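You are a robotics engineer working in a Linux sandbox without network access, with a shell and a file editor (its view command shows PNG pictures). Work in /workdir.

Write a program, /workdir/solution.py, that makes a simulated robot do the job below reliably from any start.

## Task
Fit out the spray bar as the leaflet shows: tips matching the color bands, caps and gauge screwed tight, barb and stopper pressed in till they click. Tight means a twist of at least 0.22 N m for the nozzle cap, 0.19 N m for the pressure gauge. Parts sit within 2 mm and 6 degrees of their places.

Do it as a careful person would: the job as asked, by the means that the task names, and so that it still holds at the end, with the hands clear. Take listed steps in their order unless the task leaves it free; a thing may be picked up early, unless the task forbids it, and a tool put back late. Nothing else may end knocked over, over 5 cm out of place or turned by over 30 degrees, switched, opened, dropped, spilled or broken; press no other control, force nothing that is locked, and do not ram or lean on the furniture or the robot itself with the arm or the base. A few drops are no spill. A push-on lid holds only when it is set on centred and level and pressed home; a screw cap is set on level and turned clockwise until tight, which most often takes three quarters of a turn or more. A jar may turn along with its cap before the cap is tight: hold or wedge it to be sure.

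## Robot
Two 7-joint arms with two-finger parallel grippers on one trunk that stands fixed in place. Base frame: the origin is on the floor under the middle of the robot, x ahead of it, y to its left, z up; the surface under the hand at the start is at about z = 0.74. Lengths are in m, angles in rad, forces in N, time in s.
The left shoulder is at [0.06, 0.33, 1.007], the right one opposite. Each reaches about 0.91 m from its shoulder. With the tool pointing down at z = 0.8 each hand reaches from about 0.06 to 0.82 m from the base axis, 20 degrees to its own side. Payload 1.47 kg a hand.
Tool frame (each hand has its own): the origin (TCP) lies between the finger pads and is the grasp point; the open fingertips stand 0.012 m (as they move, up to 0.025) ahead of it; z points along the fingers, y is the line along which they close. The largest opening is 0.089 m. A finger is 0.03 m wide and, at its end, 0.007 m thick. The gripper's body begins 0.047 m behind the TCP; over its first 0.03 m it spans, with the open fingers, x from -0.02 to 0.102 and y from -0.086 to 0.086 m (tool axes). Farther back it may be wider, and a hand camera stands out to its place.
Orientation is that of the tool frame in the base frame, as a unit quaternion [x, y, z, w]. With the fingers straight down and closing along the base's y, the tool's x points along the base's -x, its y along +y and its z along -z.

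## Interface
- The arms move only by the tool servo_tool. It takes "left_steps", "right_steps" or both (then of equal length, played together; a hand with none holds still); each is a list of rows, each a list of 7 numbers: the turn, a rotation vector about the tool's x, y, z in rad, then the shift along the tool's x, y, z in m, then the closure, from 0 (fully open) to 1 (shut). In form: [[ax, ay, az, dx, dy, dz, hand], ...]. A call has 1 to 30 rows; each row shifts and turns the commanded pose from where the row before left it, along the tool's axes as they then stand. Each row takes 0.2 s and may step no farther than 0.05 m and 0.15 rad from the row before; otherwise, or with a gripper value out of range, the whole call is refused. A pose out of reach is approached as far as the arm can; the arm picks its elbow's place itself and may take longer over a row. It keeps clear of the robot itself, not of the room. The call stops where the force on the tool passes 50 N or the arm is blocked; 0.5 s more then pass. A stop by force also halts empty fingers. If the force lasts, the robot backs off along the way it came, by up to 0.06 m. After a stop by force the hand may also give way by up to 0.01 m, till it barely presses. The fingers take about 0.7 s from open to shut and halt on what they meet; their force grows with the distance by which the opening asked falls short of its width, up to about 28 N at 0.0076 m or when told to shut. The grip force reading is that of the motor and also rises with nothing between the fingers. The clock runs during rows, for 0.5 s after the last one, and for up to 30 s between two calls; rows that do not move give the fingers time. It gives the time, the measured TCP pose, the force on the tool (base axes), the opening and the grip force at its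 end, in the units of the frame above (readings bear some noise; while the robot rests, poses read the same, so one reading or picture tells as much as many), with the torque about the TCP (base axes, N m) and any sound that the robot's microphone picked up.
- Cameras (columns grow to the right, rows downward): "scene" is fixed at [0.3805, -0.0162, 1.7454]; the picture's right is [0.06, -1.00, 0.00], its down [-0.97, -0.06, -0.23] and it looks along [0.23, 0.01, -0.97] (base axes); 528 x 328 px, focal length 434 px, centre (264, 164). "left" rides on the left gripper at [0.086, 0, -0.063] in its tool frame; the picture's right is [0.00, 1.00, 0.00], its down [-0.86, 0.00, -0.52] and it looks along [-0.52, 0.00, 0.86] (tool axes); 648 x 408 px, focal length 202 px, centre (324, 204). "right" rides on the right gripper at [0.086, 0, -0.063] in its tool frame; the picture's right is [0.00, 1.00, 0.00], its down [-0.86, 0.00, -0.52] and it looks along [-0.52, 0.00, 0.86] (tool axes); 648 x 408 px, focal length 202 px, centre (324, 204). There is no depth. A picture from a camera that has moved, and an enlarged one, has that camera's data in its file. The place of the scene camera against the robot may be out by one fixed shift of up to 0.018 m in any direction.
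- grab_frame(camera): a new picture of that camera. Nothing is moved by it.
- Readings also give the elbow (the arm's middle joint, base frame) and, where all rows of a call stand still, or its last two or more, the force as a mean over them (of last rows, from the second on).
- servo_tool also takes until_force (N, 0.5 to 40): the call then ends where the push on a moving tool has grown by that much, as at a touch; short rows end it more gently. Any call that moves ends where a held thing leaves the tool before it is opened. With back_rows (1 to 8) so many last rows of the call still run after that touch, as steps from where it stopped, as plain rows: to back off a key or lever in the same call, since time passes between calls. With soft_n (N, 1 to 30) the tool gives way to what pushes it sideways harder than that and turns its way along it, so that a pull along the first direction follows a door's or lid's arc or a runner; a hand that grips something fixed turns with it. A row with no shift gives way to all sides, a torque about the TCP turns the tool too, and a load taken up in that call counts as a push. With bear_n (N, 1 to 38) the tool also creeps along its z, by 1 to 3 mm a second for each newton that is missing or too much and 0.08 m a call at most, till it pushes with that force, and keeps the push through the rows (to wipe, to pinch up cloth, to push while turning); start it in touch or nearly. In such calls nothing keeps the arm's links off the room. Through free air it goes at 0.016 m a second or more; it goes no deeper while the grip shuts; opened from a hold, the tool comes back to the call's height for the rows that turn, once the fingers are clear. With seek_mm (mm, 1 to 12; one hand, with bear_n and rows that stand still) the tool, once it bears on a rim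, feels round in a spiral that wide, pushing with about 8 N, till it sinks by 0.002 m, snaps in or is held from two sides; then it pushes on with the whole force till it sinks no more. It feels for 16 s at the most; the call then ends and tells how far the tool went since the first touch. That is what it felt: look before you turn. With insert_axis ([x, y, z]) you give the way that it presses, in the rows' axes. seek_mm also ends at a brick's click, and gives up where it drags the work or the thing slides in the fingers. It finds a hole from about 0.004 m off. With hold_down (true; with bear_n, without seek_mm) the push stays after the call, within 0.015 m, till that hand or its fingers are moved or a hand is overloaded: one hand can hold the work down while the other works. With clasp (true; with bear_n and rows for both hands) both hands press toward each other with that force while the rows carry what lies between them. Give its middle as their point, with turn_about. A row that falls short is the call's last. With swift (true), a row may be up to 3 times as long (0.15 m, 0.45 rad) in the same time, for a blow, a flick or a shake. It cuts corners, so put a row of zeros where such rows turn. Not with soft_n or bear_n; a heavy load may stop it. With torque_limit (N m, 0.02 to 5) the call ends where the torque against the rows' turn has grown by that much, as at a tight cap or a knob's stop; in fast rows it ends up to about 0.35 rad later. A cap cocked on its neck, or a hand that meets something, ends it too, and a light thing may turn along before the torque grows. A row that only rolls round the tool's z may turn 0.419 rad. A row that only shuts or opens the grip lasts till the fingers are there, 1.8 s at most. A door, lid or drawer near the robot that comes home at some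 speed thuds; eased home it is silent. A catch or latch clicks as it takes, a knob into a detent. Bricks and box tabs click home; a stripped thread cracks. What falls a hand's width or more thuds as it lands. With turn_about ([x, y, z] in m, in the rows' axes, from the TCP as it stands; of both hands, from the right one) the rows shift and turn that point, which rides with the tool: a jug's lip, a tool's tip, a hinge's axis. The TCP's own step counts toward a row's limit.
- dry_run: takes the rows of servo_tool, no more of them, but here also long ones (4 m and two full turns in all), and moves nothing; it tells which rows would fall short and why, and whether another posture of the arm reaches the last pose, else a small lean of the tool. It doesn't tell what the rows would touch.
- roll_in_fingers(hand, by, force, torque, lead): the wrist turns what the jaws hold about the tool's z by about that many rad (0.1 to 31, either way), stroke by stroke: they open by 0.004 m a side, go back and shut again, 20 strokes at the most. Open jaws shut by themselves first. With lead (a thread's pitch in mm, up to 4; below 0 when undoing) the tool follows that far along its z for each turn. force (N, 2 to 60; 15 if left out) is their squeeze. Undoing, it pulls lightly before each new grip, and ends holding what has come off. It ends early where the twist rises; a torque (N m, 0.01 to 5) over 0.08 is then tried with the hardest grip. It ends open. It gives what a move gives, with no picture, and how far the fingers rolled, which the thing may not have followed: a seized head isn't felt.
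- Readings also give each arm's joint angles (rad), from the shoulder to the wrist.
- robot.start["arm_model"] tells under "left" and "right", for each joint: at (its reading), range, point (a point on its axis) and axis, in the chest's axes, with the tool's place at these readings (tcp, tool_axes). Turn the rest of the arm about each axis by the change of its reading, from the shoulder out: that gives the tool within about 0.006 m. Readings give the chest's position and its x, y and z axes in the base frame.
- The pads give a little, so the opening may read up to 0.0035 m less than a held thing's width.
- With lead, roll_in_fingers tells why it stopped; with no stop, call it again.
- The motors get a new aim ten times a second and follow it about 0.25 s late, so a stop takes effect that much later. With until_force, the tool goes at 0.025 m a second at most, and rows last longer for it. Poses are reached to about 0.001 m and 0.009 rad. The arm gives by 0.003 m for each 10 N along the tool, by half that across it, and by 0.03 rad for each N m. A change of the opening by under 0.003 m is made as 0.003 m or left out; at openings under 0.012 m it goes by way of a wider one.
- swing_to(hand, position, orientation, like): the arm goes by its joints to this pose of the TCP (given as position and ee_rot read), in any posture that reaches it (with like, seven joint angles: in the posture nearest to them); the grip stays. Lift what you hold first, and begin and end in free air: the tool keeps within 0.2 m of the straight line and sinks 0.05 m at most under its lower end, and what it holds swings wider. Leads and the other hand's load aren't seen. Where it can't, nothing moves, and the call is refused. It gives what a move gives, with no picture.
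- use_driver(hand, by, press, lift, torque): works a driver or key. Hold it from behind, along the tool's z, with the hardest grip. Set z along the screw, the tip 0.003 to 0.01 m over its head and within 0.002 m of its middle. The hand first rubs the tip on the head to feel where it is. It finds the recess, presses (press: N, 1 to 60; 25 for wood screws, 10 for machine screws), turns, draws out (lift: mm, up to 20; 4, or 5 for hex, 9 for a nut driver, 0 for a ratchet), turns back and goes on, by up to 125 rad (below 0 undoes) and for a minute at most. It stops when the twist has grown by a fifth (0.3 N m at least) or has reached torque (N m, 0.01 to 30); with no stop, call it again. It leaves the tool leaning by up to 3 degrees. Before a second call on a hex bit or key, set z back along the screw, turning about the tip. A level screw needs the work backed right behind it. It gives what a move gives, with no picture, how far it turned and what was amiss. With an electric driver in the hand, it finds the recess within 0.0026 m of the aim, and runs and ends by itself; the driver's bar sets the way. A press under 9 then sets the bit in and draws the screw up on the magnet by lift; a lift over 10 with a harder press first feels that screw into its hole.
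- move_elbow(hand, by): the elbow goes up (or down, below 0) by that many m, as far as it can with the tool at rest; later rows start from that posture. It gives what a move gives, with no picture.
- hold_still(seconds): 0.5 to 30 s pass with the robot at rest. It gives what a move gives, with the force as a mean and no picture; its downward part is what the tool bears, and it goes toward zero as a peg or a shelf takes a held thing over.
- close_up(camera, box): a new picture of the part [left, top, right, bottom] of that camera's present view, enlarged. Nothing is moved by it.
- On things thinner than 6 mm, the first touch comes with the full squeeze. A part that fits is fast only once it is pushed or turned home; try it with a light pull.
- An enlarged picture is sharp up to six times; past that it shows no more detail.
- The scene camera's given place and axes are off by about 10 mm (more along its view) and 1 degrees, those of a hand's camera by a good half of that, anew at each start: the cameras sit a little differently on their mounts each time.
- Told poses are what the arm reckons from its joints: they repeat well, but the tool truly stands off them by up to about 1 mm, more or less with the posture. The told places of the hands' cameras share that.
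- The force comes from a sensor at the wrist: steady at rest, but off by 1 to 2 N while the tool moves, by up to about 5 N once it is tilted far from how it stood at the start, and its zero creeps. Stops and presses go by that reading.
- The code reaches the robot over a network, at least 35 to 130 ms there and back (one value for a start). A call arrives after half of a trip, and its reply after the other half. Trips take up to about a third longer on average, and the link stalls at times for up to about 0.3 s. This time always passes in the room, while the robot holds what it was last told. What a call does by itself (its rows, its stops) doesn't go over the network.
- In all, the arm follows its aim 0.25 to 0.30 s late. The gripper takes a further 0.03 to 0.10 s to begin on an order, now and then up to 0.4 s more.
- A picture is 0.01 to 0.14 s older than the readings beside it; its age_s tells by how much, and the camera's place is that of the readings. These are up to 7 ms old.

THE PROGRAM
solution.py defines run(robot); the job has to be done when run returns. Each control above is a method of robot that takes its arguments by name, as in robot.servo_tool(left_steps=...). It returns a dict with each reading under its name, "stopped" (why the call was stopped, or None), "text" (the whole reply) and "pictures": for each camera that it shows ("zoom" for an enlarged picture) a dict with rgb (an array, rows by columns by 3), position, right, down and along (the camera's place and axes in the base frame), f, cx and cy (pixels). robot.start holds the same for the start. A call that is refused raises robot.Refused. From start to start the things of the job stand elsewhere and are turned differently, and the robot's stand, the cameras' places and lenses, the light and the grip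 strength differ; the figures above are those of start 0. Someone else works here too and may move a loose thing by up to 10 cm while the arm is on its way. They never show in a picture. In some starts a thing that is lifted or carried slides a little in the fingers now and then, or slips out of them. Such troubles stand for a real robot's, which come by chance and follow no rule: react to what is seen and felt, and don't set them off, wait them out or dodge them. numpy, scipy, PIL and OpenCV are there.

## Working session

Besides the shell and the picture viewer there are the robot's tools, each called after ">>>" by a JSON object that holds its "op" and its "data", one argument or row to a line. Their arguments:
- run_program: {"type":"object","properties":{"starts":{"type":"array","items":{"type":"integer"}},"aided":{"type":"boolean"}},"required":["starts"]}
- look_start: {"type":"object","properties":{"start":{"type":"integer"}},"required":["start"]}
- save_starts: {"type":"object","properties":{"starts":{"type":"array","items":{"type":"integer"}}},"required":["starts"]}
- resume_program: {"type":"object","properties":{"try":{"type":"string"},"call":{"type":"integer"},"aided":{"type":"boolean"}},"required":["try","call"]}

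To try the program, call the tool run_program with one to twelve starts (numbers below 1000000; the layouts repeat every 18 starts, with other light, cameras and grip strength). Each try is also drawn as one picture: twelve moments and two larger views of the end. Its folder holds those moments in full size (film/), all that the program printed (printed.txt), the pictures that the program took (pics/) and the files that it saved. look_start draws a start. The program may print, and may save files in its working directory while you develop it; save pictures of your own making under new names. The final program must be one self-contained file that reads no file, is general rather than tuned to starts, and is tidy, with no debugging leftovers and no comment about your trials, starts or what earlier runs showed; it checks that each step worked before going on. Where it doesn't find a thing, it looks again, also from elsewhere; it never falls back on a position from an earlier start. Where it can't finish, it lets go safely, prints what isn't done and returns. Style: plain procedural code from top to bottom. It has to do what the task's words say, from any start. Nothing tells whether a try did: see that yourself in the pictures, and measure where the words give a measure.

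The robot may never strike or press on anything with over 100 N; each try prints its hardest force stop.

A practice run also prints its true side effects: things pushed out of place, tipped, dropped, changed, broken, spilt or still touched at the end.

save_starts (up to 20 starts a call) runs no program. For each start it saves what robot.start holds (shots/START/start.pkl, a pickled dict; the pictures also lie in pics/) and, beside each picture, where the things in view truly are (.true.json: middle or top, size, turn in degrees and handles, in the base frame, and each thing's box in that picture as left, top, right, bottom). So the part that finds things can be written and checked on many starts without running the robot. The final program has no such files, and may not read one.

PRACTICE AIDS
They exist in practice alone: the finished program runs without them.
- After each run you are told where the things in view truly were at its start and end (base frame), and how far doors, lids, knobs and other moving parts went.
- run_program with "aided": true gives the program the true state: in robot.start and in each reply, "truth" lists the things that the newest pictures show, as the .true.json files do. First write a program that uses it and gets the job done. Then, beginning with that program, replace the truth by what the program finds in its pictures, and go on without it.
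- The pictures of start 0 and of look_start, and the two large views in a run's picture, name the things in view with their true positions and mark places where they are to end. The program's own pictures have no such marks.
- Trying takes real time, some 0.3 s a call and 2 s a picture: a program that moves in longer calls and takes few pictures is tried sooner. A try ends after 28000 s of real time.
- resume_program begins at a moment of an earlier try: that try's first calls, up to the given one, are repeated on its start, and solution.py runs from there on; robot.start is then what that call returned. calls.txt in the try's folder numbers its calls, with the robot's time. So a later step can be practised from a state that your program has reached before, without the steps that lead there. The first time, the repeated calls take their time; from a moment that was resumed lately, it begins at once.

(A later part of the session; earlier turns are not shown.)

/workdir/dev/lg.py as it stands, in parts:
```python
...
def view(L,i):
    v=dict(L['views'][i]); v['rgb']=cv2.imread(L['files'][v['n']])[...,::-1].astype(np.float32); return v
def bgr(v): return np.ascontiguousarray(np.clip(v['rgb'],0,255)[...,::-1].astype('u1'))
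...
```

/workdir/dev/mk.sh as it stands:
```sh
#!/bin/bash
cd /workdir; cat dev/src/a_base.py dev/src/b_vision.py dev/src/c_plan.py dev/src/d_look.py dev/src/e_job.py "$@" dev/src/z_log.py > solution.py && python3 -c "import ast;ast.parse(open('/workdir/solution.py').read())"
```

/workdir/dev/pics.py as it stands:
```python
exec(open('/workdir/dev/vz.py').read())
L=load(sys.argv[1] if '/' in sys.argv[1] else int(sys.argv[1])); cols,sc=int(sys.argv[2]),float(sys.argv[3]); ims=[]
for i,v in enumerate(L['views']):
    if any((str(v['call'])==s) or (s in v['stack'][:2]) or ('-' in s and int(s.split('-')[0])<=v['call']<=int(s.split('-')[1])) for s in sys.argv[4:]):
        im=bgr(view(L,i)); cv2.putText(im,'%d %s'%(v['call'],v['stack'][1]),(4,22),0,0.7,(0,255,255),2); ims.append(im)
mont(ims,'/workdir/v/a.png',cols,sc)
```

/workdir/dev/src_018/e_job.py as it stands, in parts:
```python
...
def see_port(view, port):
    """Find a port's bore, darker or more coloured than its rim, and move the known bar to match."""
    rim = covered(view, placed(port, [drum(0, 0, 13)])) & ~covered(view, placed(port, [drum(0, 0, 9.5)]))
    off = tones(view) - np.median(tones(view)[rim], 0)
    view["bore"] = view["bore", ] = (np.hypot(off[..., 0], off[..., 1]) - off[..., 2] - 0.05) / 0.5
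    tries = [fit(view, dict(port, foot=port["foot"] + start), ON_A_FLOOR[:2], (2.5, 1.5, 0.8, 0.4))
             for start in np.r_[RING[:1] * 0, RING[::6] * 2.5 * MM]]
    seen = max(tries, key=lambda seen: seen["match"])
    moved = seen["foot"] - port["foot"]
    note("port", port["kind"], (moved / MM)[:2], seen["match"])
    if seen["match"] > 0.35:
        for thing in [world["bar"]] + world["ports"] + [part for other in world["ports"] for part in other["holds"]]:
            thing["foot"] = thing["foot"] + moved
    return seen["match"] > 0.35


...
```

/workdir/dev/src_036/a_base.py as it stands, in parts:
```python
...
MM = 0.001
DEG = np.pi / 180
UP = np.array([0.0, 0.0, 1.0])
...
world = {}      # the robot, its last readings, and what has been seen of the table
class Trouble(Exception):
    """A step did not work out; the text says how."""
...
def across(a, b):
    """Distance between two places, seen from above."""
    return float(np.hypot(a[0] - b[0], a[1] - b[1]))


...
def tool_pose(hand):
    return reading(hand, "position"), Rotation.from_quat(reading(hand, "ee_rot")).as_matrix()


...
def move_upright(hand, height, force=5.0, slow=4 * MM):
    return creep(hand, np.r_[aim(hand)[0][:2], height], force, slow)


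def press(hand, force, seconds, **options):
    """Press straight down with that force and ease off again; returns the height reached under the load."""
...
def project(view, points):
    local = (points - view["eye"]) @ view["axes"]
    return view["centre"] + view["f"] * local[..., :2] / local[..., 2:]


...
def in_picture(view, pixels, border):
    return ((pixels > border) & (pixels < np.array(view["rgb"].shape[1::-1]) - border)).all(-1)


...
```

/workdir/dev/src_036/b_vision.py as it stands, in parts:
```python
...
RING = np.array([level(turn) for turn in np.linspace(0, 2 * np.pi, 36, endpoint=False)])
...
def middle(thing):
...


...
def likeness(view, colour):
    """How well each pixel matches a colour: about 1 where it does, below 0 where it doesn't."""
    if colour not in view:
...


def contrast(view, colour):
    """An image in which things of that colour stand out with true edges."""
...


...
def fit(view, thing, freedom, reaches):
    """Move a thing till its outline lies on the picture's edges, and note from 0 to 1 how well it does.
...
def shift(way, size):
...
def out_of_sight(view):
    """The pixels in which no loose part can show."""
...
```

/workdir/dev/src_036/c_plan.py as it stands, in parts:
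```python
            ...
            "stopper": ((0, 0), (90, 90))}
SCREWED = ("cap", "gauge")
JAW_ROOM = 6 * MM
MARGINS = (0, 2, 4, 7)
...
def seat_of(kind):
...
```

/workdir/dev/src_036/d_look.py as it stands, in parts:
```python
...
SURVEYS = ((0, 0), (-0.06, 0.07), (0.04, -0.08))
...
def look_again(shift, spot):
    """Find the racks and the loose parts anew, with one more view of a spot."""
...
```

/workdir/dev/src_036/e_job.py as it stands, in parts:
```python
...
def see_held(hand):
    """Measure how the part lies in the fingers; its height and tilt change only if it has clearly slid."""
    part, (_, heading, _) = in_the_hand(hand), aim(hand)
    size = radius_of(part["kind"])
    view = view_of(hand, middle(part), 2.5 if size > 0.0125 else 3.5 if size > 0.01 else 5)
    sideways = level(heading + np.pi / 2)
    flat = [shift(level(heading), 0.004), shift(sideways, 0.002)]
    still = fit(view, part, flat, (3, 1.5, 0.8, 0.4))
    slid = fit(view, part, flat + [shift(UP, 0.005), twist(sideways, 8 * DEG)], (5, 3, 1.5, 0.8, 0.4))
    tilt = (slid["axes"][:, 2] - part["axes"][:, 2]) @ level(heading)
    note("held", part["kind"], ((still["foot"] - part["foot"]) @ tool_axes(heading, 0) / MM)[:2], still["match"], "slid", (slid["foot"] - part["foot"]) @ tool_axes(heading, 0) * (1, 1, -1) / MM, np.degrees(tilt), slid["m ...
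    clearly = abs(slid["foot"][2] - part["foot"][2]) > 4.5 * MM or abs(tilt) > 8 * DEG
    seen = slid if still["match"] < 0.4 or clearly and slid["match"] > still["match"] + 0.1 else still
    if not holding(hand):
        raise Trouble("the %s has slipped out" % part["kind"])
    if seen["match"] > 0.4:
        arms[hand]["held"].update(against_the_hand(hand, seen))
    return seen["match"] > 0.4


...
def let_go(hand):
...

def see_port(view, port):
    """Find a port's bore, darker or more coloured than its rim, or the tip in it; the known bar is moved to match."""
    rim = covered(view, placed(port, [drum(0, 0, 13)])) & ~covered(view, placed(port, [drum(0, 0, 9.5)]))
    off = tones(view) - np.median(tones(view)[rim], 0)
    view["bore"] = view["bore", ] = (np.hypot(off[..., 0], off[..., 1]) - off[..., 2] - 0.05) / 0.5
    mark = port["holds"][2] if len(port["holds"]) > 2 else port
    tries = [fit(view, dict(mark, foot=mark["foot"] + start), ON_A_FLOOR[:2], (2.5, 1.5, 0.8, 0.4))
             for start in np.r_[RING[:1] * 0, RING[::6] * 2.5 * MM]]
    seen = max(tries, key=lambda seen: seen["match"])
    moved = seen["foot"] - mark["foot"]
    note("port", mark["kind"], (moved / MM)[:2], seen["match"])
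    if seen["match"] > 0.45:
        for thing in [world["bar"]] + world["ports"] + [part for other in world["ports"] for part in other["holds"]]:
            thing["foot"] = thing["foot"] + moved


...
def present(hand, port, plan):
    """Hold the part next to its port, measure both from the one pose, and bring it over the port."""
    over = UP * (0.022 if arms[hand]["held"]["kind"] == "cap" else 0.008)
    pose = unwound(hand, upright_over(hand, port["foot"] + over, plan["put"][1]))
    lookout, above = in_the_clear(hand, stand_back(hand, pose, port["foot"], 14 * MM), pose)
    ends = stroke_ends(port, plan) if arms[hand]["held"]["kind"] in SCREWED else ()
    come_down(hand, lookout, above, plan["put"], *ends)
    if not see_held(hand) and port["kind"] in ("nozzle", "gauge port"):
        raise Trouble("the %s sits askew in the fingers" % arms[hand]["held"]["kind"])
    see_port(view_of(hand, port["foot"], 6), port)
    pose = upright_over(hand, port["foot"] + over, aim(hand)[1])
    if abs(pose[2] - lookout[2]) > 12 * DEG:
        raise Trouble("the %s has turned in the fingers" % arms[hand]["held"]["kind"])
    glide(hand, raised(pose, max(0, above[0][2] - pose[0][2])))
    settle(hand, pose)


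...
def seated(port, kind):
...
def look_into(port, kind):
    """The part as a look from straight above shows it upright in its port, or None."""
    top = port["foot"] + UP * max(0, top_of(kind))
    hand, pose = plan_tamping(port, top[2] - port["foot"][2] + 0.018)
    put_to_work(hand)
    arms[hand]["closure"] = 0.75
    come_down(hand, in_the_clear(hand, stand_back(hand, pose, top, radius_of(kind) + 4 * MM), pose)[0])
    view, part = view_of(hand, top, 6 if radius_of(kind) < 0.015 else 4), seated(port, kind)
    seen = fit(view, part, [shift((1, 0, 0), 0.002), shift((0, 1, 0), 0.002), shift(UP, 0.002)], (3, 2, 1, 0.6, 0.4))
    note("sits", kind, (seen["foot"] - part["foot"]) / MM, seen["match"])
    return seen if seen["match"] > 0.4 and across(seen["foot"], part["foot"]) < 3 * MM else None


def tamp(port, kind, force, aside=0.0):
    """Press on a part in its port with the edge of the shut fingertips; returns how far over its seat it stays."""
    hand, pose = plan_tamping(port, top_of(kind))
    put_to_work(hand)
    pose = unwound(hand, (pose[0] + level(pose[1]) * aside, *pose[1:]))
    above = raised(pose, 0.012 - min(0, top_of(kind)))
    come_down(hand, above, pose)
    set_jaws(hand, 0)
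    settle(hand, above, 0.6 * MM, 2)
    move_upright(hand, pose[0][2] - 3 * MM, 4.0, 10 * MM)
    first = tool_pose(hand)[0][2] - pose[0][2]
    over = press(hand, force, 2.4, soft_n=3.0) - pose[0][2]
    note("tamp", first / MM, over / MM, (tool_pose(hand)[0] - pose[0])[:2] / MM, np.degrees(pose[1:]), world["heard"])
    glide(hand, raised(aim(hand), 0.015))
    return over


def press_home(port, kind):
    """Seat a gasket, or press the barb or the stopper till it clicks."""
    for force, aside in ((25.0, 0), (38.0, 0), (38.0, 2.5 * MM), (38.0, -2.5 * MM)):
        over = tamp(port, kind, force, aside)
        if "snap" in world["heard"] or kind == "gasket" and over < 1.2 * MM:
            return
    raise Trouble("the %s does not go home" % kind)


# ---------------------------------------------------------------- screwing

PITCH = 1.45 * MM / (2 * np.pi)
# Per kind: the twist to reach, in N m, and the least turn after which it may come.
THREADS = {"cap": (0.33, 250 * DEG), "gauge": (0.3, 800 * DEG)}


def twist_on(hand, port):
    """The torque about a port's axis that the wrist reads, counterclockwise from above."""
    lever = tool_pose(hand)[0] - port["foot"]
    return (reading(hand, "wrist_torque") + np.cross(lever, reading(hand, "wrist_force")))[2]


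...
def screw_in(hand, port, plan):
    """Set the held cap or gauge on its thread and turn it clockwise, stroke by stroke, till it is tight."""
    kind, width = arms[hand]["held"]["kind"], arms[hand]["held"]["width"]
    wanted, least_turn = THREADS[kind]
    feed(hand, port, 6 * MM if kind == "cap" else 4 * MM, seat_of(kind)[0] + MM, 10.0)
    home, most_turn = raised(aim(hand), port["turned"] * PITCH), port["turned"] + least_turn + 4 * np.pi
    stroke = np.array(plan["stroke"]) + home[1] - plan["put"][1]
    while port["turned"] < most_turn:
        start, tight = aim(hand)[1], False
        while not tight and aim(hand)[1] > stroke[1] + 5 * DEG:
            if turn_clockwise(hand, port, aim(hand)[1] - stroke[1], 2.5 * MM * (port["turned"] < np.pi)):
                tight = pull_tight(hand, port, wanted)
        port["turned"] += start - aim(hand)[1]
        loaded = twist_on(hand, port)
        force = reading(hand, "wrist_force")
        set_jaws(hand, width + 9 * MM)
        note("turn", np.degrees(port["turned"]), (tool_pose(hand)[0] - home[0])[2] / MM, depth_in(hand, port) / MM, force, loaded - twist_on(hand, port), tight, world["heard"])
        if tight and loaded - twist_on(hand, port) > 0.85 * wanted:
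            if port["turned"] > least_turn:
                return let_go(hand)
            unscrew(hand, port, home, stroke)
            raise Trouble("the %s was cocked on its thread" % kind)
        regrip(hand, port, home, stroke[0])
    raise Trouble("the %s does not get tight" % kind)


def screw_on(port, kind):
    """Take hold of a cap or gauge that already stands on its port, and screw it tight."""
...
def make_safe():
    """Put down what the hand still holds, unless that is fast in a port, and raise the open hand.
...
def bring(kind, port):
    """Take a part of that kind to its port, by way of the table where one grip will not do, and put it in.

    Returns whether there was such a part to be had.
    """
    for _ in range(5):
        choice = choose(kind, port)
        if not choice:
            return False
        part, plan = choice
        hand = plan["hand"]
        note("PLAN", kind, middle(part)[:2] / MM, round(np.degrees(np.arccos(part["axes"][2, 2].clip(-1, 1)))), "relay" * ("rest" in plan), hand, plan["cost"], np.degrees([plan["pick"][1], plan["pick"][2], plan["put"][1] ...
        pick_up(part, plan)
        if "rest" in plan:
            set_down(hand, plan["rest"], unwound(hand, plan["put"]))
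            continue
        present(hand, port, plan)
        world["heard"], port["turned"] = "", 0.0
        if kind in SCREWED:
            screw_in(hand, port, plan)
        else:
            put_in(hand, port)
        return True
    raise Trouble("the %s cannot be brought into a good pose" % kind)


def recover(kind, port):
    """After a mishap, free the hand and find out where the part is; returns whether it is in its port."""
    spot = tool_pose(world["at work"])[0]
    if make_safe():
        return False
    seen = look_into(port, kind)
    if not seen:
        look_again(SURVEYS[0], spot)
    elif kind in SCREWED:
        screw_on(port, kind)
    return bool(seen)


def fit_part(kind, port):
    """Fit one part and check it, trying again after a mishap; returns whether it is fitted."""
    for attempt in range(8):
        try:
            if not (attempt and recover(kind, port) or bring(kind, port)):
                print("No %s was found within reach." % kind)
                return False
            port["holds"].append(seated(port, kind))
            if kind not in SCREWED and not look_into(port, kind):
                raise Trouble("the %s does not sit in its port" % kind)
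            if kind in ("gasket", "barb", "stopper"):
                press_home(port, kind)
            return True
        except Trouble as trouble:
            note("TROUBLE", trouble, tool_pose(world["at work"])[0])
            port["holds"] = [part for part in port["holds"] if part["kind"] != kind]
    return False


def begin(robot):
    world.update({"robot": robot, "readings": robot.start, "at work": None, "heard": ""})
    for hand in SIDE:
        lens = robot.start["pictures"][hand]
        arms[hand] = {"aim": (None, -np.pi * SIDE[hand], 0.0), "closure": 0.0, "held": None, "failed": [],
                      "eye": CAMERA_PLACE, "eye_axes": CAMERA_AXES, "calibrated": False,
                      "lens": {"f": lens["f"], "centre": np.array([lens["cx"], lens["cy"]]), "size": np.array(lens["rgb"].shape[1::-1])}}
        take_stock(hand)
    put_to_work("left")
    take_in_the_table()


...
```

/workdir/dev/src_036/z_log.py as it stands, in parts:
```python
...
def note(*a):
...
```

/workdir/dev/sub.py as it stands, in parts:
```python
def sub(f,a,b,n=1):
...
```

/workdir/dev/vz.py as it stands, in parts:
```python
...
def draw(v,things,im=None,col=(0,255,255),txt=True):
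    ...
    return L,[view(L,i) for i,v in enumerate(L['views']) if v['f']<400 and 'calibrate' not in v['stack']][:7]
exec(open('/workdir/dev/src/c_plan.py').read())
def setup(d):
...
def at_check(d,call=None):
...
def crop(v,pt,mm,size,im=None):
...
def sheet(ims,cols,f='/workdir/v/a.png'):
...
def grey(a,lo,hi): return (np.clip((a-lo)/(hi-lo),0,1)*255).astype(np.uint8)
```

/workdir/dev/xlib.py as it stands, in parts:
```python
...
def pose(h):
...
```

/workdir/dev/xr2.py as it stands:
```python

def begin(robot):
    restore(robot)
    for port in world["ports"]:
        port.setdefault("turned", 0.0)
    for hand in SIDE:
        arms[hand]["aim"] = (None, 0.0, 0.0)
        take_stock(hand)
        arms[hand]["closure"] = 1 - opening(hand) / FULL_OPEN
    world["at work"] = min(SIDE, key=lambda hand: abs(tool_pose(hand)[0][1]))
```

```bash
cd /workdir; python3 dev/pics.py runs/036_start80 3 0.66 938 948 949 963 1012 1017; cp v/a.png v/b.png;  python3 dev/pics.py runs/036_start76 3 0.66 936 947 948 969 977 1022; grep -h 'PLAN \(barb\|stopper\)' runs/03[016]_start*/notes.txt | grep -v relay | awk '{k=$4" "$7; n[k]++} END{for(k in n) print k,n[k]}'; for f in runs/03[016]_start*/notes.txt; do awk -v f=${f:5:11} '/PLAN (barb|stopper)/ && !/relay/ {p=$4" t"$7" c"$9" "$11" "$13; on=1} on && / held / {h=$5$6" "$7" "$(NF-2)" "$(NF-1)} on && / feed /{fd=fd" "$7} on && / sits /{print f,p,"|",h,"|",fd,"|",$NF; on=0; fd=""}' $f; done | sort -k2,3
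```

```text
barb 0 11
barb 97 20
stopper 0 24
stopper 90 6
030_start56 barb t0 c0.99 30.0, 30.0] | {'seek_mm':4} 2.7 sides; the |  1.6 | 0.96
030_start57 barb t0 c0.73 30.0, 30.0] | [0.5,-0.6] 0.47 0.93 0.52 |  12.39 | 0.93
030_start60 barb t0 c0.93 30.0, 30.0] | [0.0,0.0] 0.53 -5.38 0.51 |  1.9 | 0.93
030_start61 barb t0 c0.79 30.0, 30.0] | [-0.4,0.1] 0.51 3.92 0.52 |  2.0 | 0.88
031_start67 barb t0 c0.97 30.0, 30.0] | [0.3,0.0] 0.54 -8.65 0.53 |  12.0 | 0.87
031_start70 barb t0 c0.74 30.0, 30.0] | [0.0,0.0] 0.5 -6.67 0.57 |  12.0 | 0.85
031_start74 barb t0 c0.77 30.0, 30.0] | [-0.1,0.0] 0.49 -1.43 0.68 |  0.9 | 0.93
036_start76 barb t0 c0.96 30.0, 30.0] | [0.2,-0.1] 0.54 -4.52 0.73 |  1.8 | 0.92
036_start78 barb t0 c0.94 30.0, 30.0] | [-0.8,0.0] 0.52 -4.05 0.68 |  12.39 | 0.87
036_start79 barb t0 c0.79 30.0, 30.0] | [0.3,0.0] 0.51 -6.96 0.61 |  11.8 | 0.91
036_start85 barb t0 c0.97 30.0, 30.0] | [0.2,-0.2] 0.48 0.76 0.52 |  2.4 | 0.88
030_start53 barb t97 c4.13 -37.0, 60.0] | [-0.8,-0.1] 0.81 0.68 0.95 |  11.11 | 0.82
030_start54 barb t97 c3.91 -37.0, 60.0] | [1.0,0.0] 0.87 -0.24 0.83 |  2.84 | 0.97
030_start55 barb t97 c7.59 -32.0, 65.0] | [0.2,0.0] 0.91 0.29 0.95 |  12.04 | 0.9
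030_start59 barb t97 c3.79 -32.0, 65.0] | [0.1,0.0] 0.89 0.34 0.88 |  11.97 | 0.88
030_start62 barb t97 c3.6 -32.0, 65.0] | [0.6,0.0] 0.93 -0.02 0.91 |  11.64 | 0.92
031_start64 barb t97 c4.35 -32.0, 65.0] | {'seek_mm':4} 7.9 sides; the |  -1.11 | 0.92
031_start65 barb t97 c6.52 -37.0, 60.0] | [0.4,0.1] 0.86 0.1 0.86 |  11.62 | 0.98
031_start68 barb t97 c3.62 -32.0, 65.0] | [0.9,0.1] 0.9 0.32 0.95 |  12.29 | 0.93
031_start69 barb t97 c4.8 -32.0, 65.0] | [0.5,0.1] 0.84 0.2 0.91 |  12.07 | 0.92
031_start71 barb t97 c4.13 -37.0, 60.0] | [0.8,0.0] 0.95 0.34 0.98 |  12.72 | 0.93
031_start72 barb t97 c3.91 -37.0, 60.0] | [0.6,0.0] 0.98 0.1 0.98 |  11.53 | 0.88
031_start73 barb t97 c7.61 -32.0, 65.0] | [0.4,-0.1] 0.82 0.69 0.98 |  13.21 | 0.88
036_start77 barb t97 c3.79 -32.0, 65.0] | [0.2,-0.1] 0.9 -0.04 0.93 |  11.89 | 0.91
036_start80 barb t97 c3.6 -32.0, 65.0] | [-1.8,-0.6] 0.04 8.52 0.41 |  7.65 | 0.56
036_start81 barb t97 c4.0 -32.0, 65.0] | [0.3,0.0] 0.96 0.39 0.94 |  1.85 | 0.85
036_start82 barb t97 c3.67 -32.0, 65.0] | [0.2,0.1] 0.93 0.3 0.97 |  11.85 | 0.91
036_start83 barb t97 c6.5 -37.0, 60.0] | [0.2,0.0] 0.93 0.12 0.94 |  1.65 | 0.85
036_start84 barb t97 c3.68 -32.0, 65.0] | [0.3,0.0] 0.87 0.48 0.87 |  2.16 | 0.93
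036_start86 barb t97 c3.61 -32.0, 65.0] | [0.3,-0.1] 0.86 -0.6 0.96 |  0.3 | 0.95
036_start87 barb t97 c4.79 -32.0, 65.0] | [0.2,0.0] 0.91 -0.16 0.94 |  1.89 | 0.86
030_start53 stopper t0 c0.4 30.0, 30.0] | [0.4,-0.2] 0.6 0.8 0.57 |  5.1 | 0.88
030_start55 stopper t0 c0.41 30.0, 30.0] | [0.4,-0.2] 0.56 1.56 0.61 |  5.1 | 0.89
030_start56 stopper t0 c0.59 30.0, 30.0] | [-0.6,-0.3] 0.54 1.69 0.51 |  6.5 | 0.89
030_start59 stopper t0 c0.4 30.0, 30.0] | [0.1,0.2] 0.53 1.86 0.54 |  6.2 | 0.89
030_start61 stopper t0 c0.25 30.0, 30.0] | [-0.2,0.0] 0.54 0.95 0.56 |  6.2 | 0.88
030_start62 stopper t0 c0.37 30.0, 30.0] | [-0.6,-0.2] 0.54 6.96 0.6 |  1.3 | 0.87
031_start64 stopper t0 c0.18 30.0, 30.0] | [0.1,0.1] 0.43 1.63 0.46 |  5.8 | 0.89
031_start67 stopper t0 c0.84 30.0, 30.0] | {'seek_mm':4} 6.6 sides; the |  3.0 | 0.88
031_start68 stopper t0 c0.37 30.0, 30.0] | [-0.2,-0.1] 0.55 2.05 0.59 |  1.2 | 0.89
031_start69 stopper t0 c1.05 30.0, 30.0] | {'seek_mm':4} 7.0 sides; the |  3.26 | 0.89
031_start70 stopper t0 c0.56 30.0, 30.0] | [0.3,0.1] 0.46 2.35 0.5 |  6.2 | 0.89
031_start71 stopper t0 c0.36 30.0, 30.0] | [0.1,-0.1] 0.57 0.51 0.61 |  7.4 | 0.88
031_start72 stopper t0 c0.36 30.0, 30.0] | [0.0,0.1] 0.51 1.8 0.52 |  6.1 | 0.89
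031_start73 stopper t0 c0.4 30.0, 30.0] | [0.1,-0.7] 0.5 2.28 0.57 |  2.09 | 0.9
031_start74 stopper t0 c0.5 30.0, 30.0] | [-0.5,-0.4] 0.5 1.84 0.51 |  6.7 | 0.89
036_start76 stopper t0 c0.42 30.0, 30.0] | [0.2,0.3] 0.6 1.35 0.62 |  6.4 | 0.9
036_start77 stopper t0 c0.39 30.0, 30.0] | {'seek_mm':4} 6.8 sides; the |  2.4 | 0.89
036_start78 stopper t0 c0.18 30.0, 30.0] | [-0.2,-0.4] 0.61 0.72 0.63 |  6.5 | 0.88
036_start79 stopper t0 c0.21 30.0, 30.0] | [0.0,0.1] 0.61 1.84 0.6 |  0.9 | 0.89
036_start81 stopper t0 c0.61 30.0, 30.0] | [0.6,0.2] 0.48 2.17 0.53 |  6.29 | 0.89
036_start82 stopper t0 c0.89 30.0, 30.0] | [0.3,0.0] 0.45 13.86 0.47 |  6.8 | 0.9
036_start84 stopper t0 c0.14 30.0, 30.0] | [0.1,-0.4] 0.56 1.8 0.6 |  1.2 | 0.89
036_start86 stopper t0 c0.35 30.0, 30.0] | [0.1,-0.2] 0.6 0.83 0.65 |  6.3 | 0.89
036_start87 stopper t0 c1.04 30.0, 30.0] | [0.3,0.1] 0.48 1.26 0.47 |  6.1 | 0.89
030_start57 stopper t90 c3.89 -25.0, 65.0] | [-0.2,-0.2] 0.66 -6.57 0.74 |  7.09 | 0.88
030_start60 stopper t90 c4.1 -25.0, 65.0] | [0.0,0.0] 0.62 -2.08 0.71 |  0.42 | 0.89
031_start65 stopper t90 c3.57 -25.0, 65.0] | {'seek_mm':4} 14.0 sides; the |  0.81 | 0.89
036_start76 stopper t90 c3.61 -25.0, 65.0] | {'seek_mm':4} 8.8 sides; the |  4.03 5.75 | 0.0
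036_start83 stopper t90 c3.57 -25.0, 65.0] | [-0.2,-0.2] 0.67 -0.8 0.73 |  6.89 | 0.88
036_start85 stopper t90 c3.56 -25.0, 65.0] | {'seek_mm':4} 13.4 sides; the |  1.36 | 0.89
```

View /workdir/v/b.png

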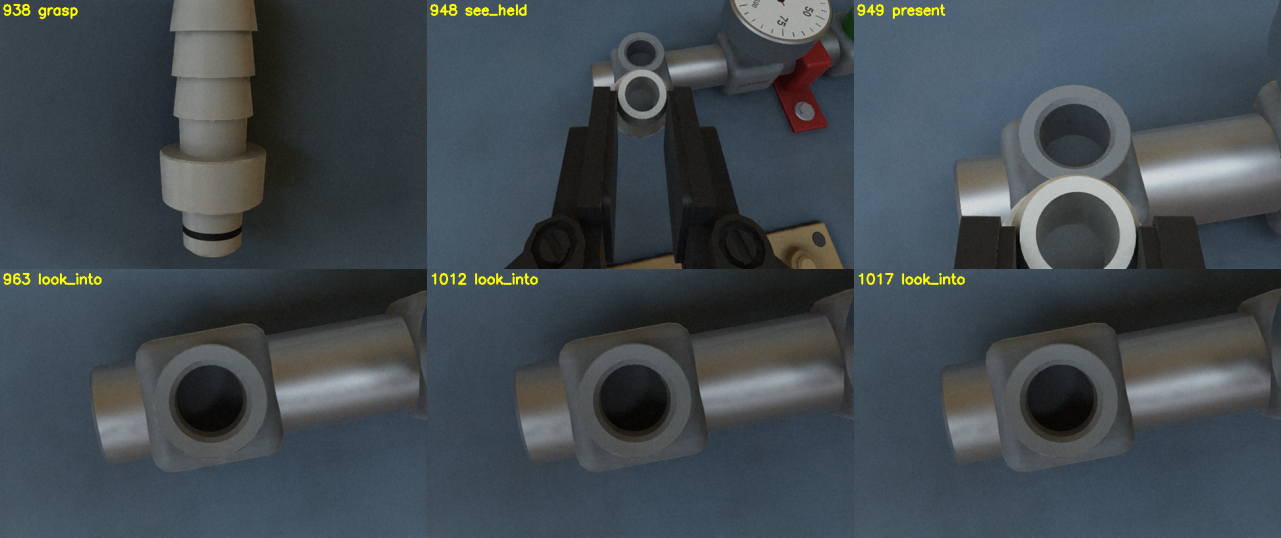

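View /workdir/v/a.png

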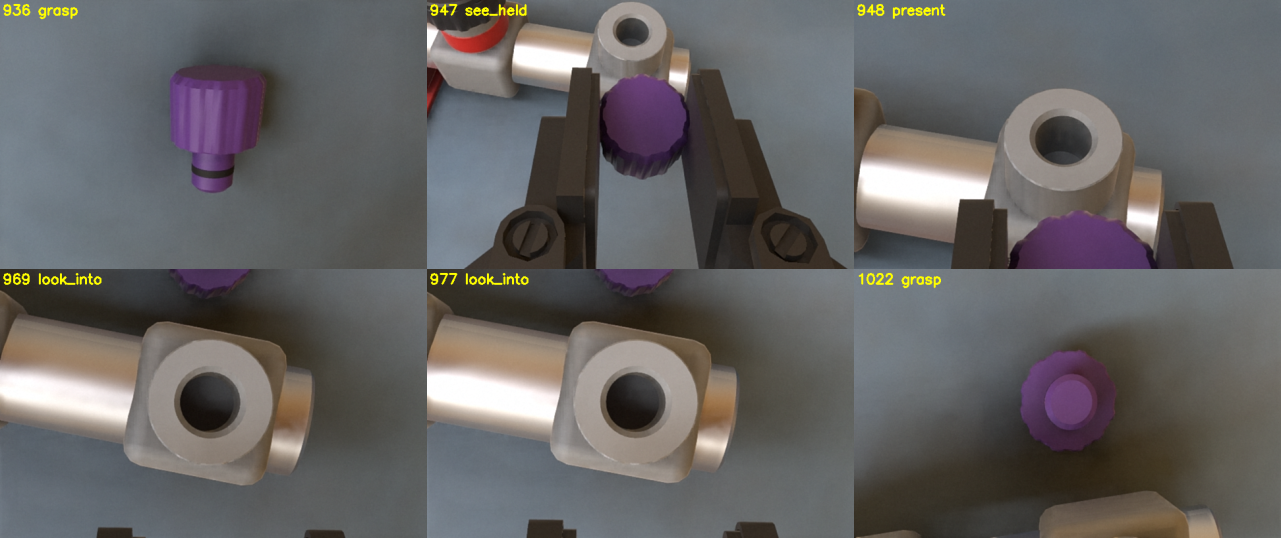

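```bash
cd /workdir; python3 - <<'E'
import glob,re,collections
S=collections.defaultdict(list); H=[]
for f in sorted(glob.glob('runs/03[016]_start*/notes.txt')):
    ls=open(f).read().split('\n')
    for i,l in enumerate(ls):
        m=re.search(r' sits (.*?) \[(.*?)\] ([\d.]+)',l)
        if m:
            after='TROUBLE' in ''.join(x for x in ls[max(0,i-3):i] if 'gate' not in x and 'REFUSED' not in x and 'DRY' not in x)[-400:] 
            S[m[1].split()[-1]].append((float(m[3]),after))
        m=re.search(r' held (.*?) \[(.*?)\] ([\d.]+) slid \[(.*?)\] ([-\d.]+) ([\d.]+)',l)
        if m:
            st,d,t,sl=float(m[3]),eval(m[4]),float(m[5]),float(m[6])
            clearly=abs(d[2])>4.5 or abs(t)>8
            if st<0.4 or clearly and sl>st+0.1:
                nxt=[x[10:75] for x in ls[i+1:i+25] if re.search(' (feed|sits|TROUBLE|set) ',x)][:2]
                H.append((f[5:16],l[5:9],m[1],m[2],st,d,t,sl,[re.sub(r'\[.*?\]','',x) for x in nxt]))
for k,v in S.items():
    a=sorted(x for x,t in v if not t); b=sorted(x for x,t in v if t)
    print(k,len(a),'lowest normal',a[:7],'after trouble',b)
for h in H: print(*h)
E
```

```text
strainer 144 lowest normal [0.81, 0.84, 0.85, 0.88, 0.91, 0.91, 0.92] after trouble [0.04, 0.04, 0.09, 0.12, 0.17, 0.19, 0.2, 0.29]
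gasket 143 lowest normal [0.61, 0.62, 0.65, 0.68, 0.69, 0.7, 0.71] after trouble [0.0, 0.0, 0.0, 0.0, 0.0]
tip 140 lowest normal [0.42, 0.46, 0.65, 0.66, 0.67, 0.7, 0.7] after trouble [0.0, 0.0, 0.0]
cap 0 lowest normal [] after trouble [0.07, 0.11, 0.11, 0.12, 0.13, 0.14, 0.17, 0.17, 0.2, 0.22, 0.24]
barb 31 lowest normal [0.56, 0.82, 0.85, 0.85, 0.85, 0.86, 0.87] after trouble [0.49, 0.5, 0.51, 0.54, 0.54, 0.54, 0.54, 0.55, 0.55, 0.55, 0.56, 0.57, 0.59, 0.62]
stopper 30 lowest normal [0.0, 0.87, 0.88, 0.88, 0.88, 0.88, 0.88] after trouble [0.0, 0.0, 0.0, 0.0, 0.0, 0.0, 0.0, 0.0, 0.0]
gauge 0 lowest normal [] after trouble [0.01, 0.74, 0.77]
030_start54 331  gasket 0.2, -0.1 0.77 (0.2, -0.2, 1.2) 9.62 0.89 ['eed  False -1.92 -0.19  ', 'its gasket  0.97']
031_start66 301  gasket -0.5, -0.1 0.75 (-0.3, -0.2, 3.2) 9.0 0.9 ['eed  True -5.35 1.19  ', 'its gasket  0.78']
031_start66 929  gauge -0.4, 0.9 0.27 (2.4, -1.5, 0.8) 0.62 0.29 ['eed  True -6.7 23.21  ', 'eed  True -6.9 23.41  ']
031_start66 967  gauge -0.4, -0.4 0.41 (5.5, -0.3, -5.9) -7.96 0.61 ['et  ', 'ROUBLE the gauge has slipped out ']
031_start66 992  gauge -0.1, -2.0 0.13 (-1.6, -2.3, 3.0) 2.18 0.06 ['ROUBLE the gauge has slipped out ', 'its gauge  0.01']
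031_start67 1122 stopper 0.6, 0.0 0.54 (-4.5, -0.1, -3.2) 9.11 0.66 ['feed  True 3.0 8.4  ', 'sits stopper  0.88']
031_start69 1037 stopper 0.3, 0.0 0.43 (-4.9, -0.1, -3.4) 9.12 0.58 ['feed  True 3.26 8.43  ', 'sits stopper  0.89']
036_start76 947  stopper 0.2, 0.0 0.64 (6.3, 0.2, -3.5) -10.74 0.76 ['eed  True 4.03 8.36  ', 'eed  True 5.75 6.56  ']
036_start77 971  stopper 0.3, 0.1 0.53 (-4.6, -0.1, -2.4) 9.76 0.69 ['eed  True 2.4 8.02  ', 'its stopper  0.89']
036_start80 948  barb -1.8, -0.6 0.04 (-4.2, -0.4, 3.3) 8.52 0.41 ['eed  True 7.65 17.22  ', 'its barb  0.56']
036_start83 228  gasket 0.0, 0.0 0.83 (0.1, 0.1, 1.1) 8.42 0.95 ['eed  True -2.11 0.39  ', 'its gasket  0.83']
036_start85 761  gauge 2.0, 0.5 0.34 (-0.2, 0.1, -3.9) 0.93 0.6 ['eed  True 6.34 18.14  ']
```

```bash
cd /workdir; for f in runs/03[016]_start*/notes.txt; do awk '/ sits /{k=$4} / tamp /{ if(k!="gasket") print k, $4, $5, ($NF=="snap"?"snap":"-")}' $f; done | sort | awk '{a[$1" "$4]=a[$1" "$4]" "$2"/"$3} END{for(k in a) print k, a[k]}' | cut -c1-700; cat > /tmp/e.py <<'E'
exec(open('/workdir/dev/sub.py').read())
sub('e_job.py','''    clearly = abs(slid["foot"][2] - part["foot"][2]) > 4.5 * MM or abs(tilt) > 8 * DEG
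    seen = slid if still["match"] < 0.4 or clearly and slid["match"] > still["match"] + 0.1 else still''','''    clearly = still["match"] < 0.4 or abs(slid["foot"][2] - part["foot"][2]) > 4.5 * MM or abs(tilt) > 8 * DEG
    seen = slid if clearly and slid["match"] > max(0.55, still["match"] + 0.22) else still''')
sub('e_job.py','''    """Hold the part next to its port, measure both from the one pose, and bring it over the port."""''','''    """Hold the part next to its port, measure both from the one pose, and bring it over the port.

    A part that does not show as it should is gripped anew, twice at most; after that the feel decides.
    """''')
sub('e_job.py','''    if not see_held(hand) and port["kind"] in ("nozzle", "gauge port"):
''','''    if not see_held(hand) and world["askew"] < 2:
        world["askew"] += 1
''')
sub('e_job.py','''    """The part as a look from straight above shows it upright in its port, or None."""''','''    """Whether a look from straight above shows the part upright in its port; a bare rim half passes for a barb."""''')
sub('e_job.py','''    return seen if seen["match"] > 0.4 and across(seen["foot"], part["foot"]) < 3 * MM else None''','''    return seen["match"] > (0.68 if kind == "barb" else 0.38) and across(seen["foot"], part["foot"]) < 3 * MM''')
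sub('e_job.py','''    """Press on a part in its port with the edge of the shut fingertips; returns how far over its seat it stays."""''','''    """Press on a part in its port with the edge of the shut fingertips.

    Returns how far over its seat it stays, or None if it is not felt there.
    """''')
sub('e_job.py','''    move_upright(hand, pose[0][2] - 3 * MM, 4.0, 10 * MM)
    first = tool_pose(hand)[0][2] - pose[0][2]
    over = press(hand, force, 2.4, soft_n=3.0) - pose[0][2]
    note("tamp", first / MM, over / MM,''','''    felt = move_upright(hand, pose[0][2] - (3 if kind == "gasket" else 8) * MM, 4.0, 15 * MM) or kind == "gasket"
    first = tool_pose(hand)[0][2] - pose[0][2]
    over = press(hand, force, 2.4, soft_n=3.0) - pose[0][2] if felt else None
    note("tamp", first / MM, felt and over / MM,''')
s=open('/workdir/dev/src/e_job.py').read()
a=s.index('def press_home('); b=s.index('# ---------------------------------------------------------------- screwing')
s=s[:a]+'''def press_home(port, kind):
    """Seat a gasket, or press the barb or the stopper till it clicks; returns whether the part was there."""
    for force, aside in ((25.0, 0), (38.0, 0), (38.0, 2.5 * MM), (38.0, -2.5 * MM)):
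        over = tamp(port, kind, force, aside)
        if over is None:
            return False
        if over < 1.2 * MM if kind == "gasket" else "snap" in world["heard"]:
            return True
    raise Trouble("the %s does not go home" % kind)


def confirm(port, kind):
    """Check that a part is in its port, and press it home if it is a push fit; returns whether it is there."""
    port["holds"].append(seated(port, kind))
    if look_into(port, kind) and (kind not in PRESSED or press_home(port, kind)):
        return True
    port["holds"].pop()
    return False


'''+s[b:]
a=s.index('def recover('); b=s.index('def begin(')
s=s[:a]+'''def recover(kind, port):
    """After a mishap, free the hand and find the part; if it is in its port, finish it there and return True."""
    spot = tool_pose(world["at work"])[0]
    if make_safe():
        return False
    if kind in SCREWED and look_into(port, kind):
        screw_on(port, kind)
        return True
    if kind not in SCREWED and confirm(port, kind):
        return True
    look_again(SURVEYS[0], spot)
    return False


def fit_part(kind, port):
    """Fit one part and check it, trying again after a mishap; returns whether it is fitted."""
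    world.update(heard="", askew=0)
    for attempt in range(10):
        try:
            if attempt and recover(kind, port):
                return True
            if not bring(kind, port):
                print("No %s was found within reach." % kind)
                return False
            if kind in SCREWED or confirm(port, kind):
                return True
            note("TROUBLE not in its port:", kind)
        except Trouble as trouble:
            note("TROUBLE", trouble, tool_pose(world["at work"])[0])
            port["holds"] = [part for part in port["holds"] if part["kind"] != kind]
    return False


'''+s[b:]
open('/workdir/dev/src/e_job.py','w').write(s)
sub('e_job.py','''        world["heard"], port["turned"] = "", 0.0
        if kind in SCREWED:
''','''        if kind in SCREWED:
            port["turned"] = 0.0
''')
sub('e_job.py','''            if port["turned"] > least_turn:
                return let_go(hand)
''','''            if port["turned"] > least_turn:
                port["holds"].append(seated(port, kind))
                return let_go(hand)
''')
sub('c_plan.py','''SCREWED = ("cap", "gauge")
''','''SCREWED, PRESSED = ("cap", "gauge"), ("gasket", "barb", "stopper")
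''')
sub('e_job.py','''note("TROUBLE not in its port:", kind)''','''note("TROUBLE", "not in its port:", kind)''')
E
python3 /tmp/e.py; grep -h -B8 -A1 ' sits .* tip .* 0\.4[26]$' runs/03[016]_start*/notes.txt | cut -c1-130 | grep 'sits\|feed\|held'; grep -l ' sits .* tip .* 0\.4[26]$' runs/03[016]_start*/notes.txt;  python3 dev/mkstate.py runs/036_start80 | tail -c 80
```

```text
barb snap  2.82/1.32 2.92/1.62 2.92/1.62 2.92/1.72 3.02/1.62 3.09/1.59 3.09/1.59 3.12/1.72 3.22/2.02 3.29/1.99 3.32/1.92 3.32/2.02 3.32/2.12 3.39/1.79 3.42/1.82 3.42/2.02 3.42/2.12 3.52/1.92 3.52/2.12 3.52/2.22 3.52/2.22 3.52/2.42 3.59/1.99 3.62/2.12 3.62/2.22 3.72/2.32 3.82/2.12 3.92/2.22 4.02/2.62 4.02/2.62
stopper snap  3.12/1.72 3.52/2.02 3.52/2.22 3.62/2.12 3.62/2.12 3.62/2.22 3.62/2.52 3.72/2.22 3.72/2.42 3.82/2.32 3.82/2.62 3.92/2.32 3.92/2.32 3.92/2.42 3.92/2.52 4.02/2.32 4.02/2.42 4.02/2.42 4.02/2.52 4.02/2.72 4.02/2.82 4.02/2.82 4.12/2.52 4.12/2.52 4.12/2.72 4.22/2.42 4.22/2.52 4.22/2.82 5.02/3.32
barb -  -2.68/-46.08 -2.88/-44.78 -2.98/-46.48 -3.08/-45.08 -3.08/-46.28 -3.08/-47.78 -3.18/-45.28 -3.18/-46.38 -3.18/-46.48 -3.28/-44.88 -3.28/-44.98 -3.28/-45.98 -3.28/-46.08 -3.28/-46.18 -3.28/-47.78 -3.38/-46.28 -3.38/-46.38 -3.38/-46.78 -3.38/-47.48 -3.48/-46.48 -3.58/-46.48 -3.58/-47.68 -3.58/-47.88 -3.58/-48.28 -3.68/-44.78 -3.68/-47.68 -3.78/-45.08 -3.88/-45.98 -3.88/-46.28 -3.88/-47.88 -3.98/-46.58 -4.08/-44.88 3.12/2.22 3.19/2.09 3.49/2.39 3.62/2.62 3.62/2.72 3.82/3.02
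stopper -  4.12/3.02
 652 471 sits blue tip [-0.1, 0.9, 2.3] 0.88
 686 491 held red tip [0.5, -0.1] 0.83 slid [0.3, 0.0, -0.6] 0.14 0.74 12.7
 693 495 feed [0.0, 0.0] True 2.5 3.4 [0.1, -0.3] [0.3, 0.1, 0.6]
 698 502 sits red tip [0.0, -0.1, 2.5] 0.46
 724 558 feed [0.0, 0.0] True -2.4 8.07 [0.6, 0.2] [0.0, 0.9, 1.2]
 748 569 sits red tip [0.8, 0.0, 2.0] 0.42
runs/036_start76/notes.txt
runs/036_start81/notes.txt
cap'), (587, 'cap'), (658, 'cap'), (733, 'cap'), (794, 'gauge'), (893, 'barb')]
```

```bash
cd /workdir; cat > dev/t44.py <<'E'
exec(open('/workdir/dev/vz.py').read())
ims=[]
for d,c in (('runs/036_start76',502),('runs/036_start81',569),('runs/036_start81',502),('runs/036_start76',569)):
    if ' %d sits red tip'%c not in open(d+'/notes.txt').read(): continue
    L=at_check(d,c)
    v=[view(L,i) for i,v in enumerate(L['views']) if v['call']==c][0]
    port=[p for p in world['ports'] if p['band']=='red'][0]
    part={"kind":'red tip',"foot":port["foot"]-UP*seat_of('red tip')[0],"axes":np.eye(3)}
    f=max((fit(v,dict(part,foot=part['foot']+o),[shift((1,0,0),0.002),shift((0,1,0),0.002),shift(UP,0.002)],(3,2,1,0.6,0.4)) for o in np.r_[RING[:1]*0,RING[::9]*1.5*MM]),key=lambda f:f['match'])
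    print(f['match'])
    pt=middle(f); ims+=[crop(v,pt,22,300),crop(v,pt,22,300,draw(v,[f],txt=False)),crop(v,pt,22,300,grey(likeness(v,'red'),-1,1)),crop(v,pt,22,300,grey(contrast(v,'red'),-1,4))]
sheet(ims,4)
E
python3 dev/t44.py; grep -h ' port red tip' runs/03[016]_start*/notes.txt | awk '{printf "%s ", $NF}'; echo;  grep -h ' port ' runs/03[016]_start*/notes.txt | awk '$NF<0.5' | head -20
```

```text
0.46787071149933185
0.4252013824309042
0.74 0.64 0.55 0.74 0.65 0.74 0.62 0.56 0.74 0.71 0.75 0.66 0.7 0.71 0.58 0.68 0.68 0.54 0.69 0.59 0.72 0.69 0.47 0.69 0.73 0.73 0.74 0.72 0.4 0.71 0.7 0.67 0.72 0.67 0.72 0.65 0.66 0.7 0.64 0.67 
1137 820 port red tip [-0.2, -0.7] 0.47
1005 693 port red tip [0.7, -0.2] 0.4
```

View /workdir/v/a.png

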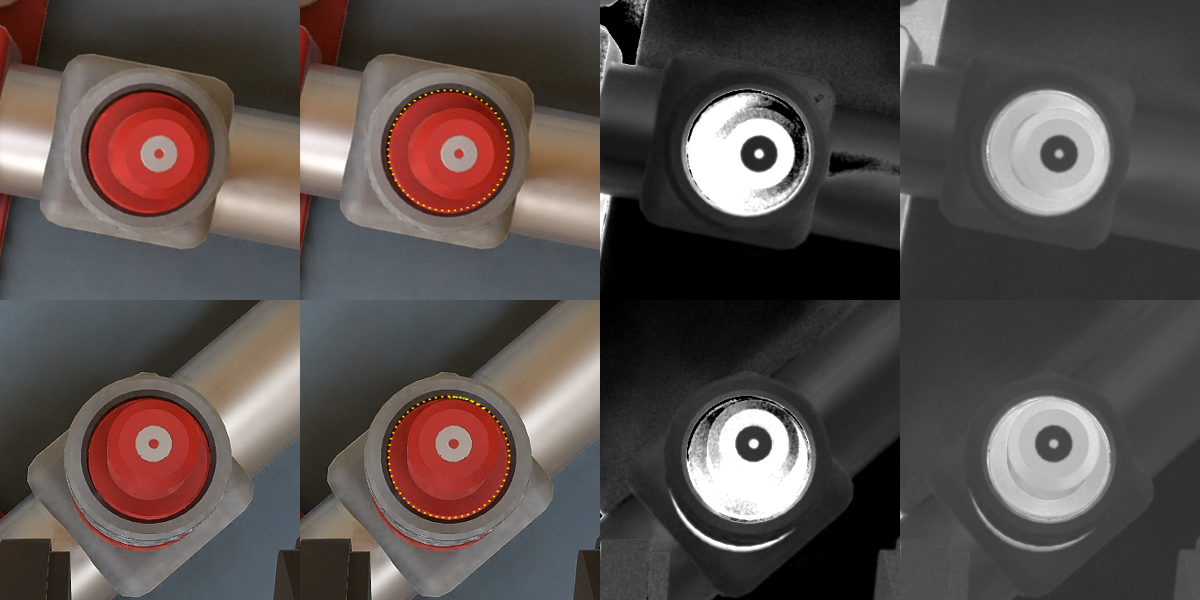

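```bash
cd /workdir; cat > /tmp/e.py <<'E'
exec(open('/workdir/dev/sub.py').read())
sub('e_job.py','''    """Whether a look from straight above shows the part upright in its port; a bare rim half passes for a barb."""''','''    """Whether a look from straight above shows the part upright in its port."""''')
sub('e_job.py','''    return seen["match"] > (0.68 if kind == "barb" else 0.38) and across(seen["foot"], part["foot"]) < 3 * MM''','''    return seen["match"] > LOOKALIKES.get(kind, 0.25) and across(seen["foot"], part["foot"]) < 3 * MM''')
sub('e_job.py','''def see_port(view, port):''','''# The bare rim and bore of a port look somewhat like these parts, which therefore have to match better.
LOOKALIKES = {"barb": 0.68, "strainer": 0.5, "cap": 0.45, "gauge": 0.4}


def see_port(view, port):''')
sub('e_job.py','''    if seen["match"] > 0.45:
        for thing in''','''    if seen["match"] > 0.35:
        for thing in''')
E
python3 /tmp/e.py; python3 dev/mkstate.py runs/036_start80 893; dev/mk.sh dev/state.py dev/xr2.py; grep -n ' 1490\.[0-9] s' runs/036_start80/calls.txt
```

```text
resume 036_start80 call 893
964:964 1490.0 s dry_run
```

>>> {"op": "resume_program", "data": {
  "try": "036_start80",
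  "call": 963
}}

```text
start 80: the program ran to its end; ended at 1678 s after 116 calls; force stops 0; side effects: none; picture: runs/037_start80/film.png
truly, at the start (base frame, m): tip strainer middle [0.47, 0.239, 0.753], turned 96.0 degrees; tip gasket middle [0.64, 0.27, 0.757], turned -90.0 degrees; green spray tip middle [0.472, 0.113, 0.75], turned 144.0 degrees; tip strainer middle [0.665, -0.031, 0.753], turned -53.0 degrees; tip gasket middle [0.64, 0.22, 0.757], turned -90.0 degrees; yellow spray tip middle [0.512, 0.059, 0.75], turned -19.0 degrees; tip strainer middle [0.797, -0.01, 0.753], turned 180.0 degrees; tip gasket middle [0.64, 0.17, 0.757], turned -90.0 degrees; blue spray tip middle [0.621, -0.093, 0.75], turned 109.0 degrees; tip strainer middle [0.705, -0.128, 0.753], turned -31.0 degrees; tip gasket middle [0.64, 0.12, 0.757], turned -90.0 degrees; red spray tip middle [0.385, 0.096, 0.75], turned 26.0 degrees; nozzle cap middle [0.689, 0.04, 0.749], turned -127.0 degrees; nozzle cap middle [0.716, -0.019, 0.749], turned 95.0 degrees; nozzle cap middle [0.644, -0.265, 0.749], turned -51.0 degrees; nozzle cap middle [0.627, 0.028, 0.749], turned -59.0 degrees
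truly, at the end (base frame, m): tip strainer middle [0.75, 0.04, 0.8], turned 78.0 degrees; tip gasket middle [0.75, 0.04, 0.815], turned -99.0 degrees; green spray tip middle [0.75, 0.04, 0.827], turned 122.0 degrees; tip strainer middle [0.75, -0.035, 0.8], turned -58.0 degrees; yellow spray tip middle [0.75, -0.035, 0.827], turned -44.0 degrees; tip strainer middle [0.75, -0.185, 0.8], turned 153.0 degrees; blue spray tip middle [0.75, -0.11, 0.827], turned 105.0 degrees; tip strainer middle [0.75, -0.11, 0.8], turned -16.0 degrees; red spray tip middle [0.75, -0.185, 0.827], turned 33.0 degrees; nozzle cap middle [0.75, 0.04, 0.816], turned -131.0 degrees; nozzle cap middle [0.75, -0.185, 0.816], turned 104.0 degrees; nozzle cap middle [0.75, -0.11, 0.816], turned -40.0 degrees; nozzle cap middle [0.75, -0.035, 0.816], turned -71.0 degrees; hose barb middle [0.859, 0.166, 0.756], turned 171.0 degrees; flush stopper middle [0.475, -0.312, 0.752], turned 92.0 degrees; pressure gauge middle [0.75, 0.115, 0.812], turned 136.0 degrees
No barb was found within reach.
Not fitted: barb, stopper
```

```bash
cd /workdir; cut -c1-150 runs/037_start80/notes.txt; cat > dev/t45.py <<'E'
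exec(open('/workdir/dev/vz.py').read())
L=at_check('runs/037_start80'); pt=np.array([0.859,0.166,0.756]); ims=[]
for i,v in enumerate(L['views']):
    v=view(L,i)
    if in_picture(v,project(v,pt),5):
        hid=out_of_sight(v); im=bgr(v); im[hid]=im[hid]*0.6+np.array([0,0,90])
        cv2.putText(a:=crop(v,pt,70,260),str(v['call']),(3,20),0,0.6,(0,255,255),2); ims+=[a,crop(v,pt,70,260,im)]
sheet(ims[:20],4)
print([ (p.min(0).round(3),p.max(0).round(3)) for p in world['leaflet'][:2]])
E
python3 dev/t45.py
```

```text
1504 10 close []
1504 10 TROUBLE none barb None
1559 44 TROUBLE none barb None
1614 78 TROUBLE none barb None
1668 111 TROUBLE none barb None
[(array([ 0.866, -0.196,  0.74 ]), array([0.922, 0.246, 0.785])), (array([ 0.88 , -0.196,  0.785]), array([0.936, 0.246, 0.83 ]))]
```

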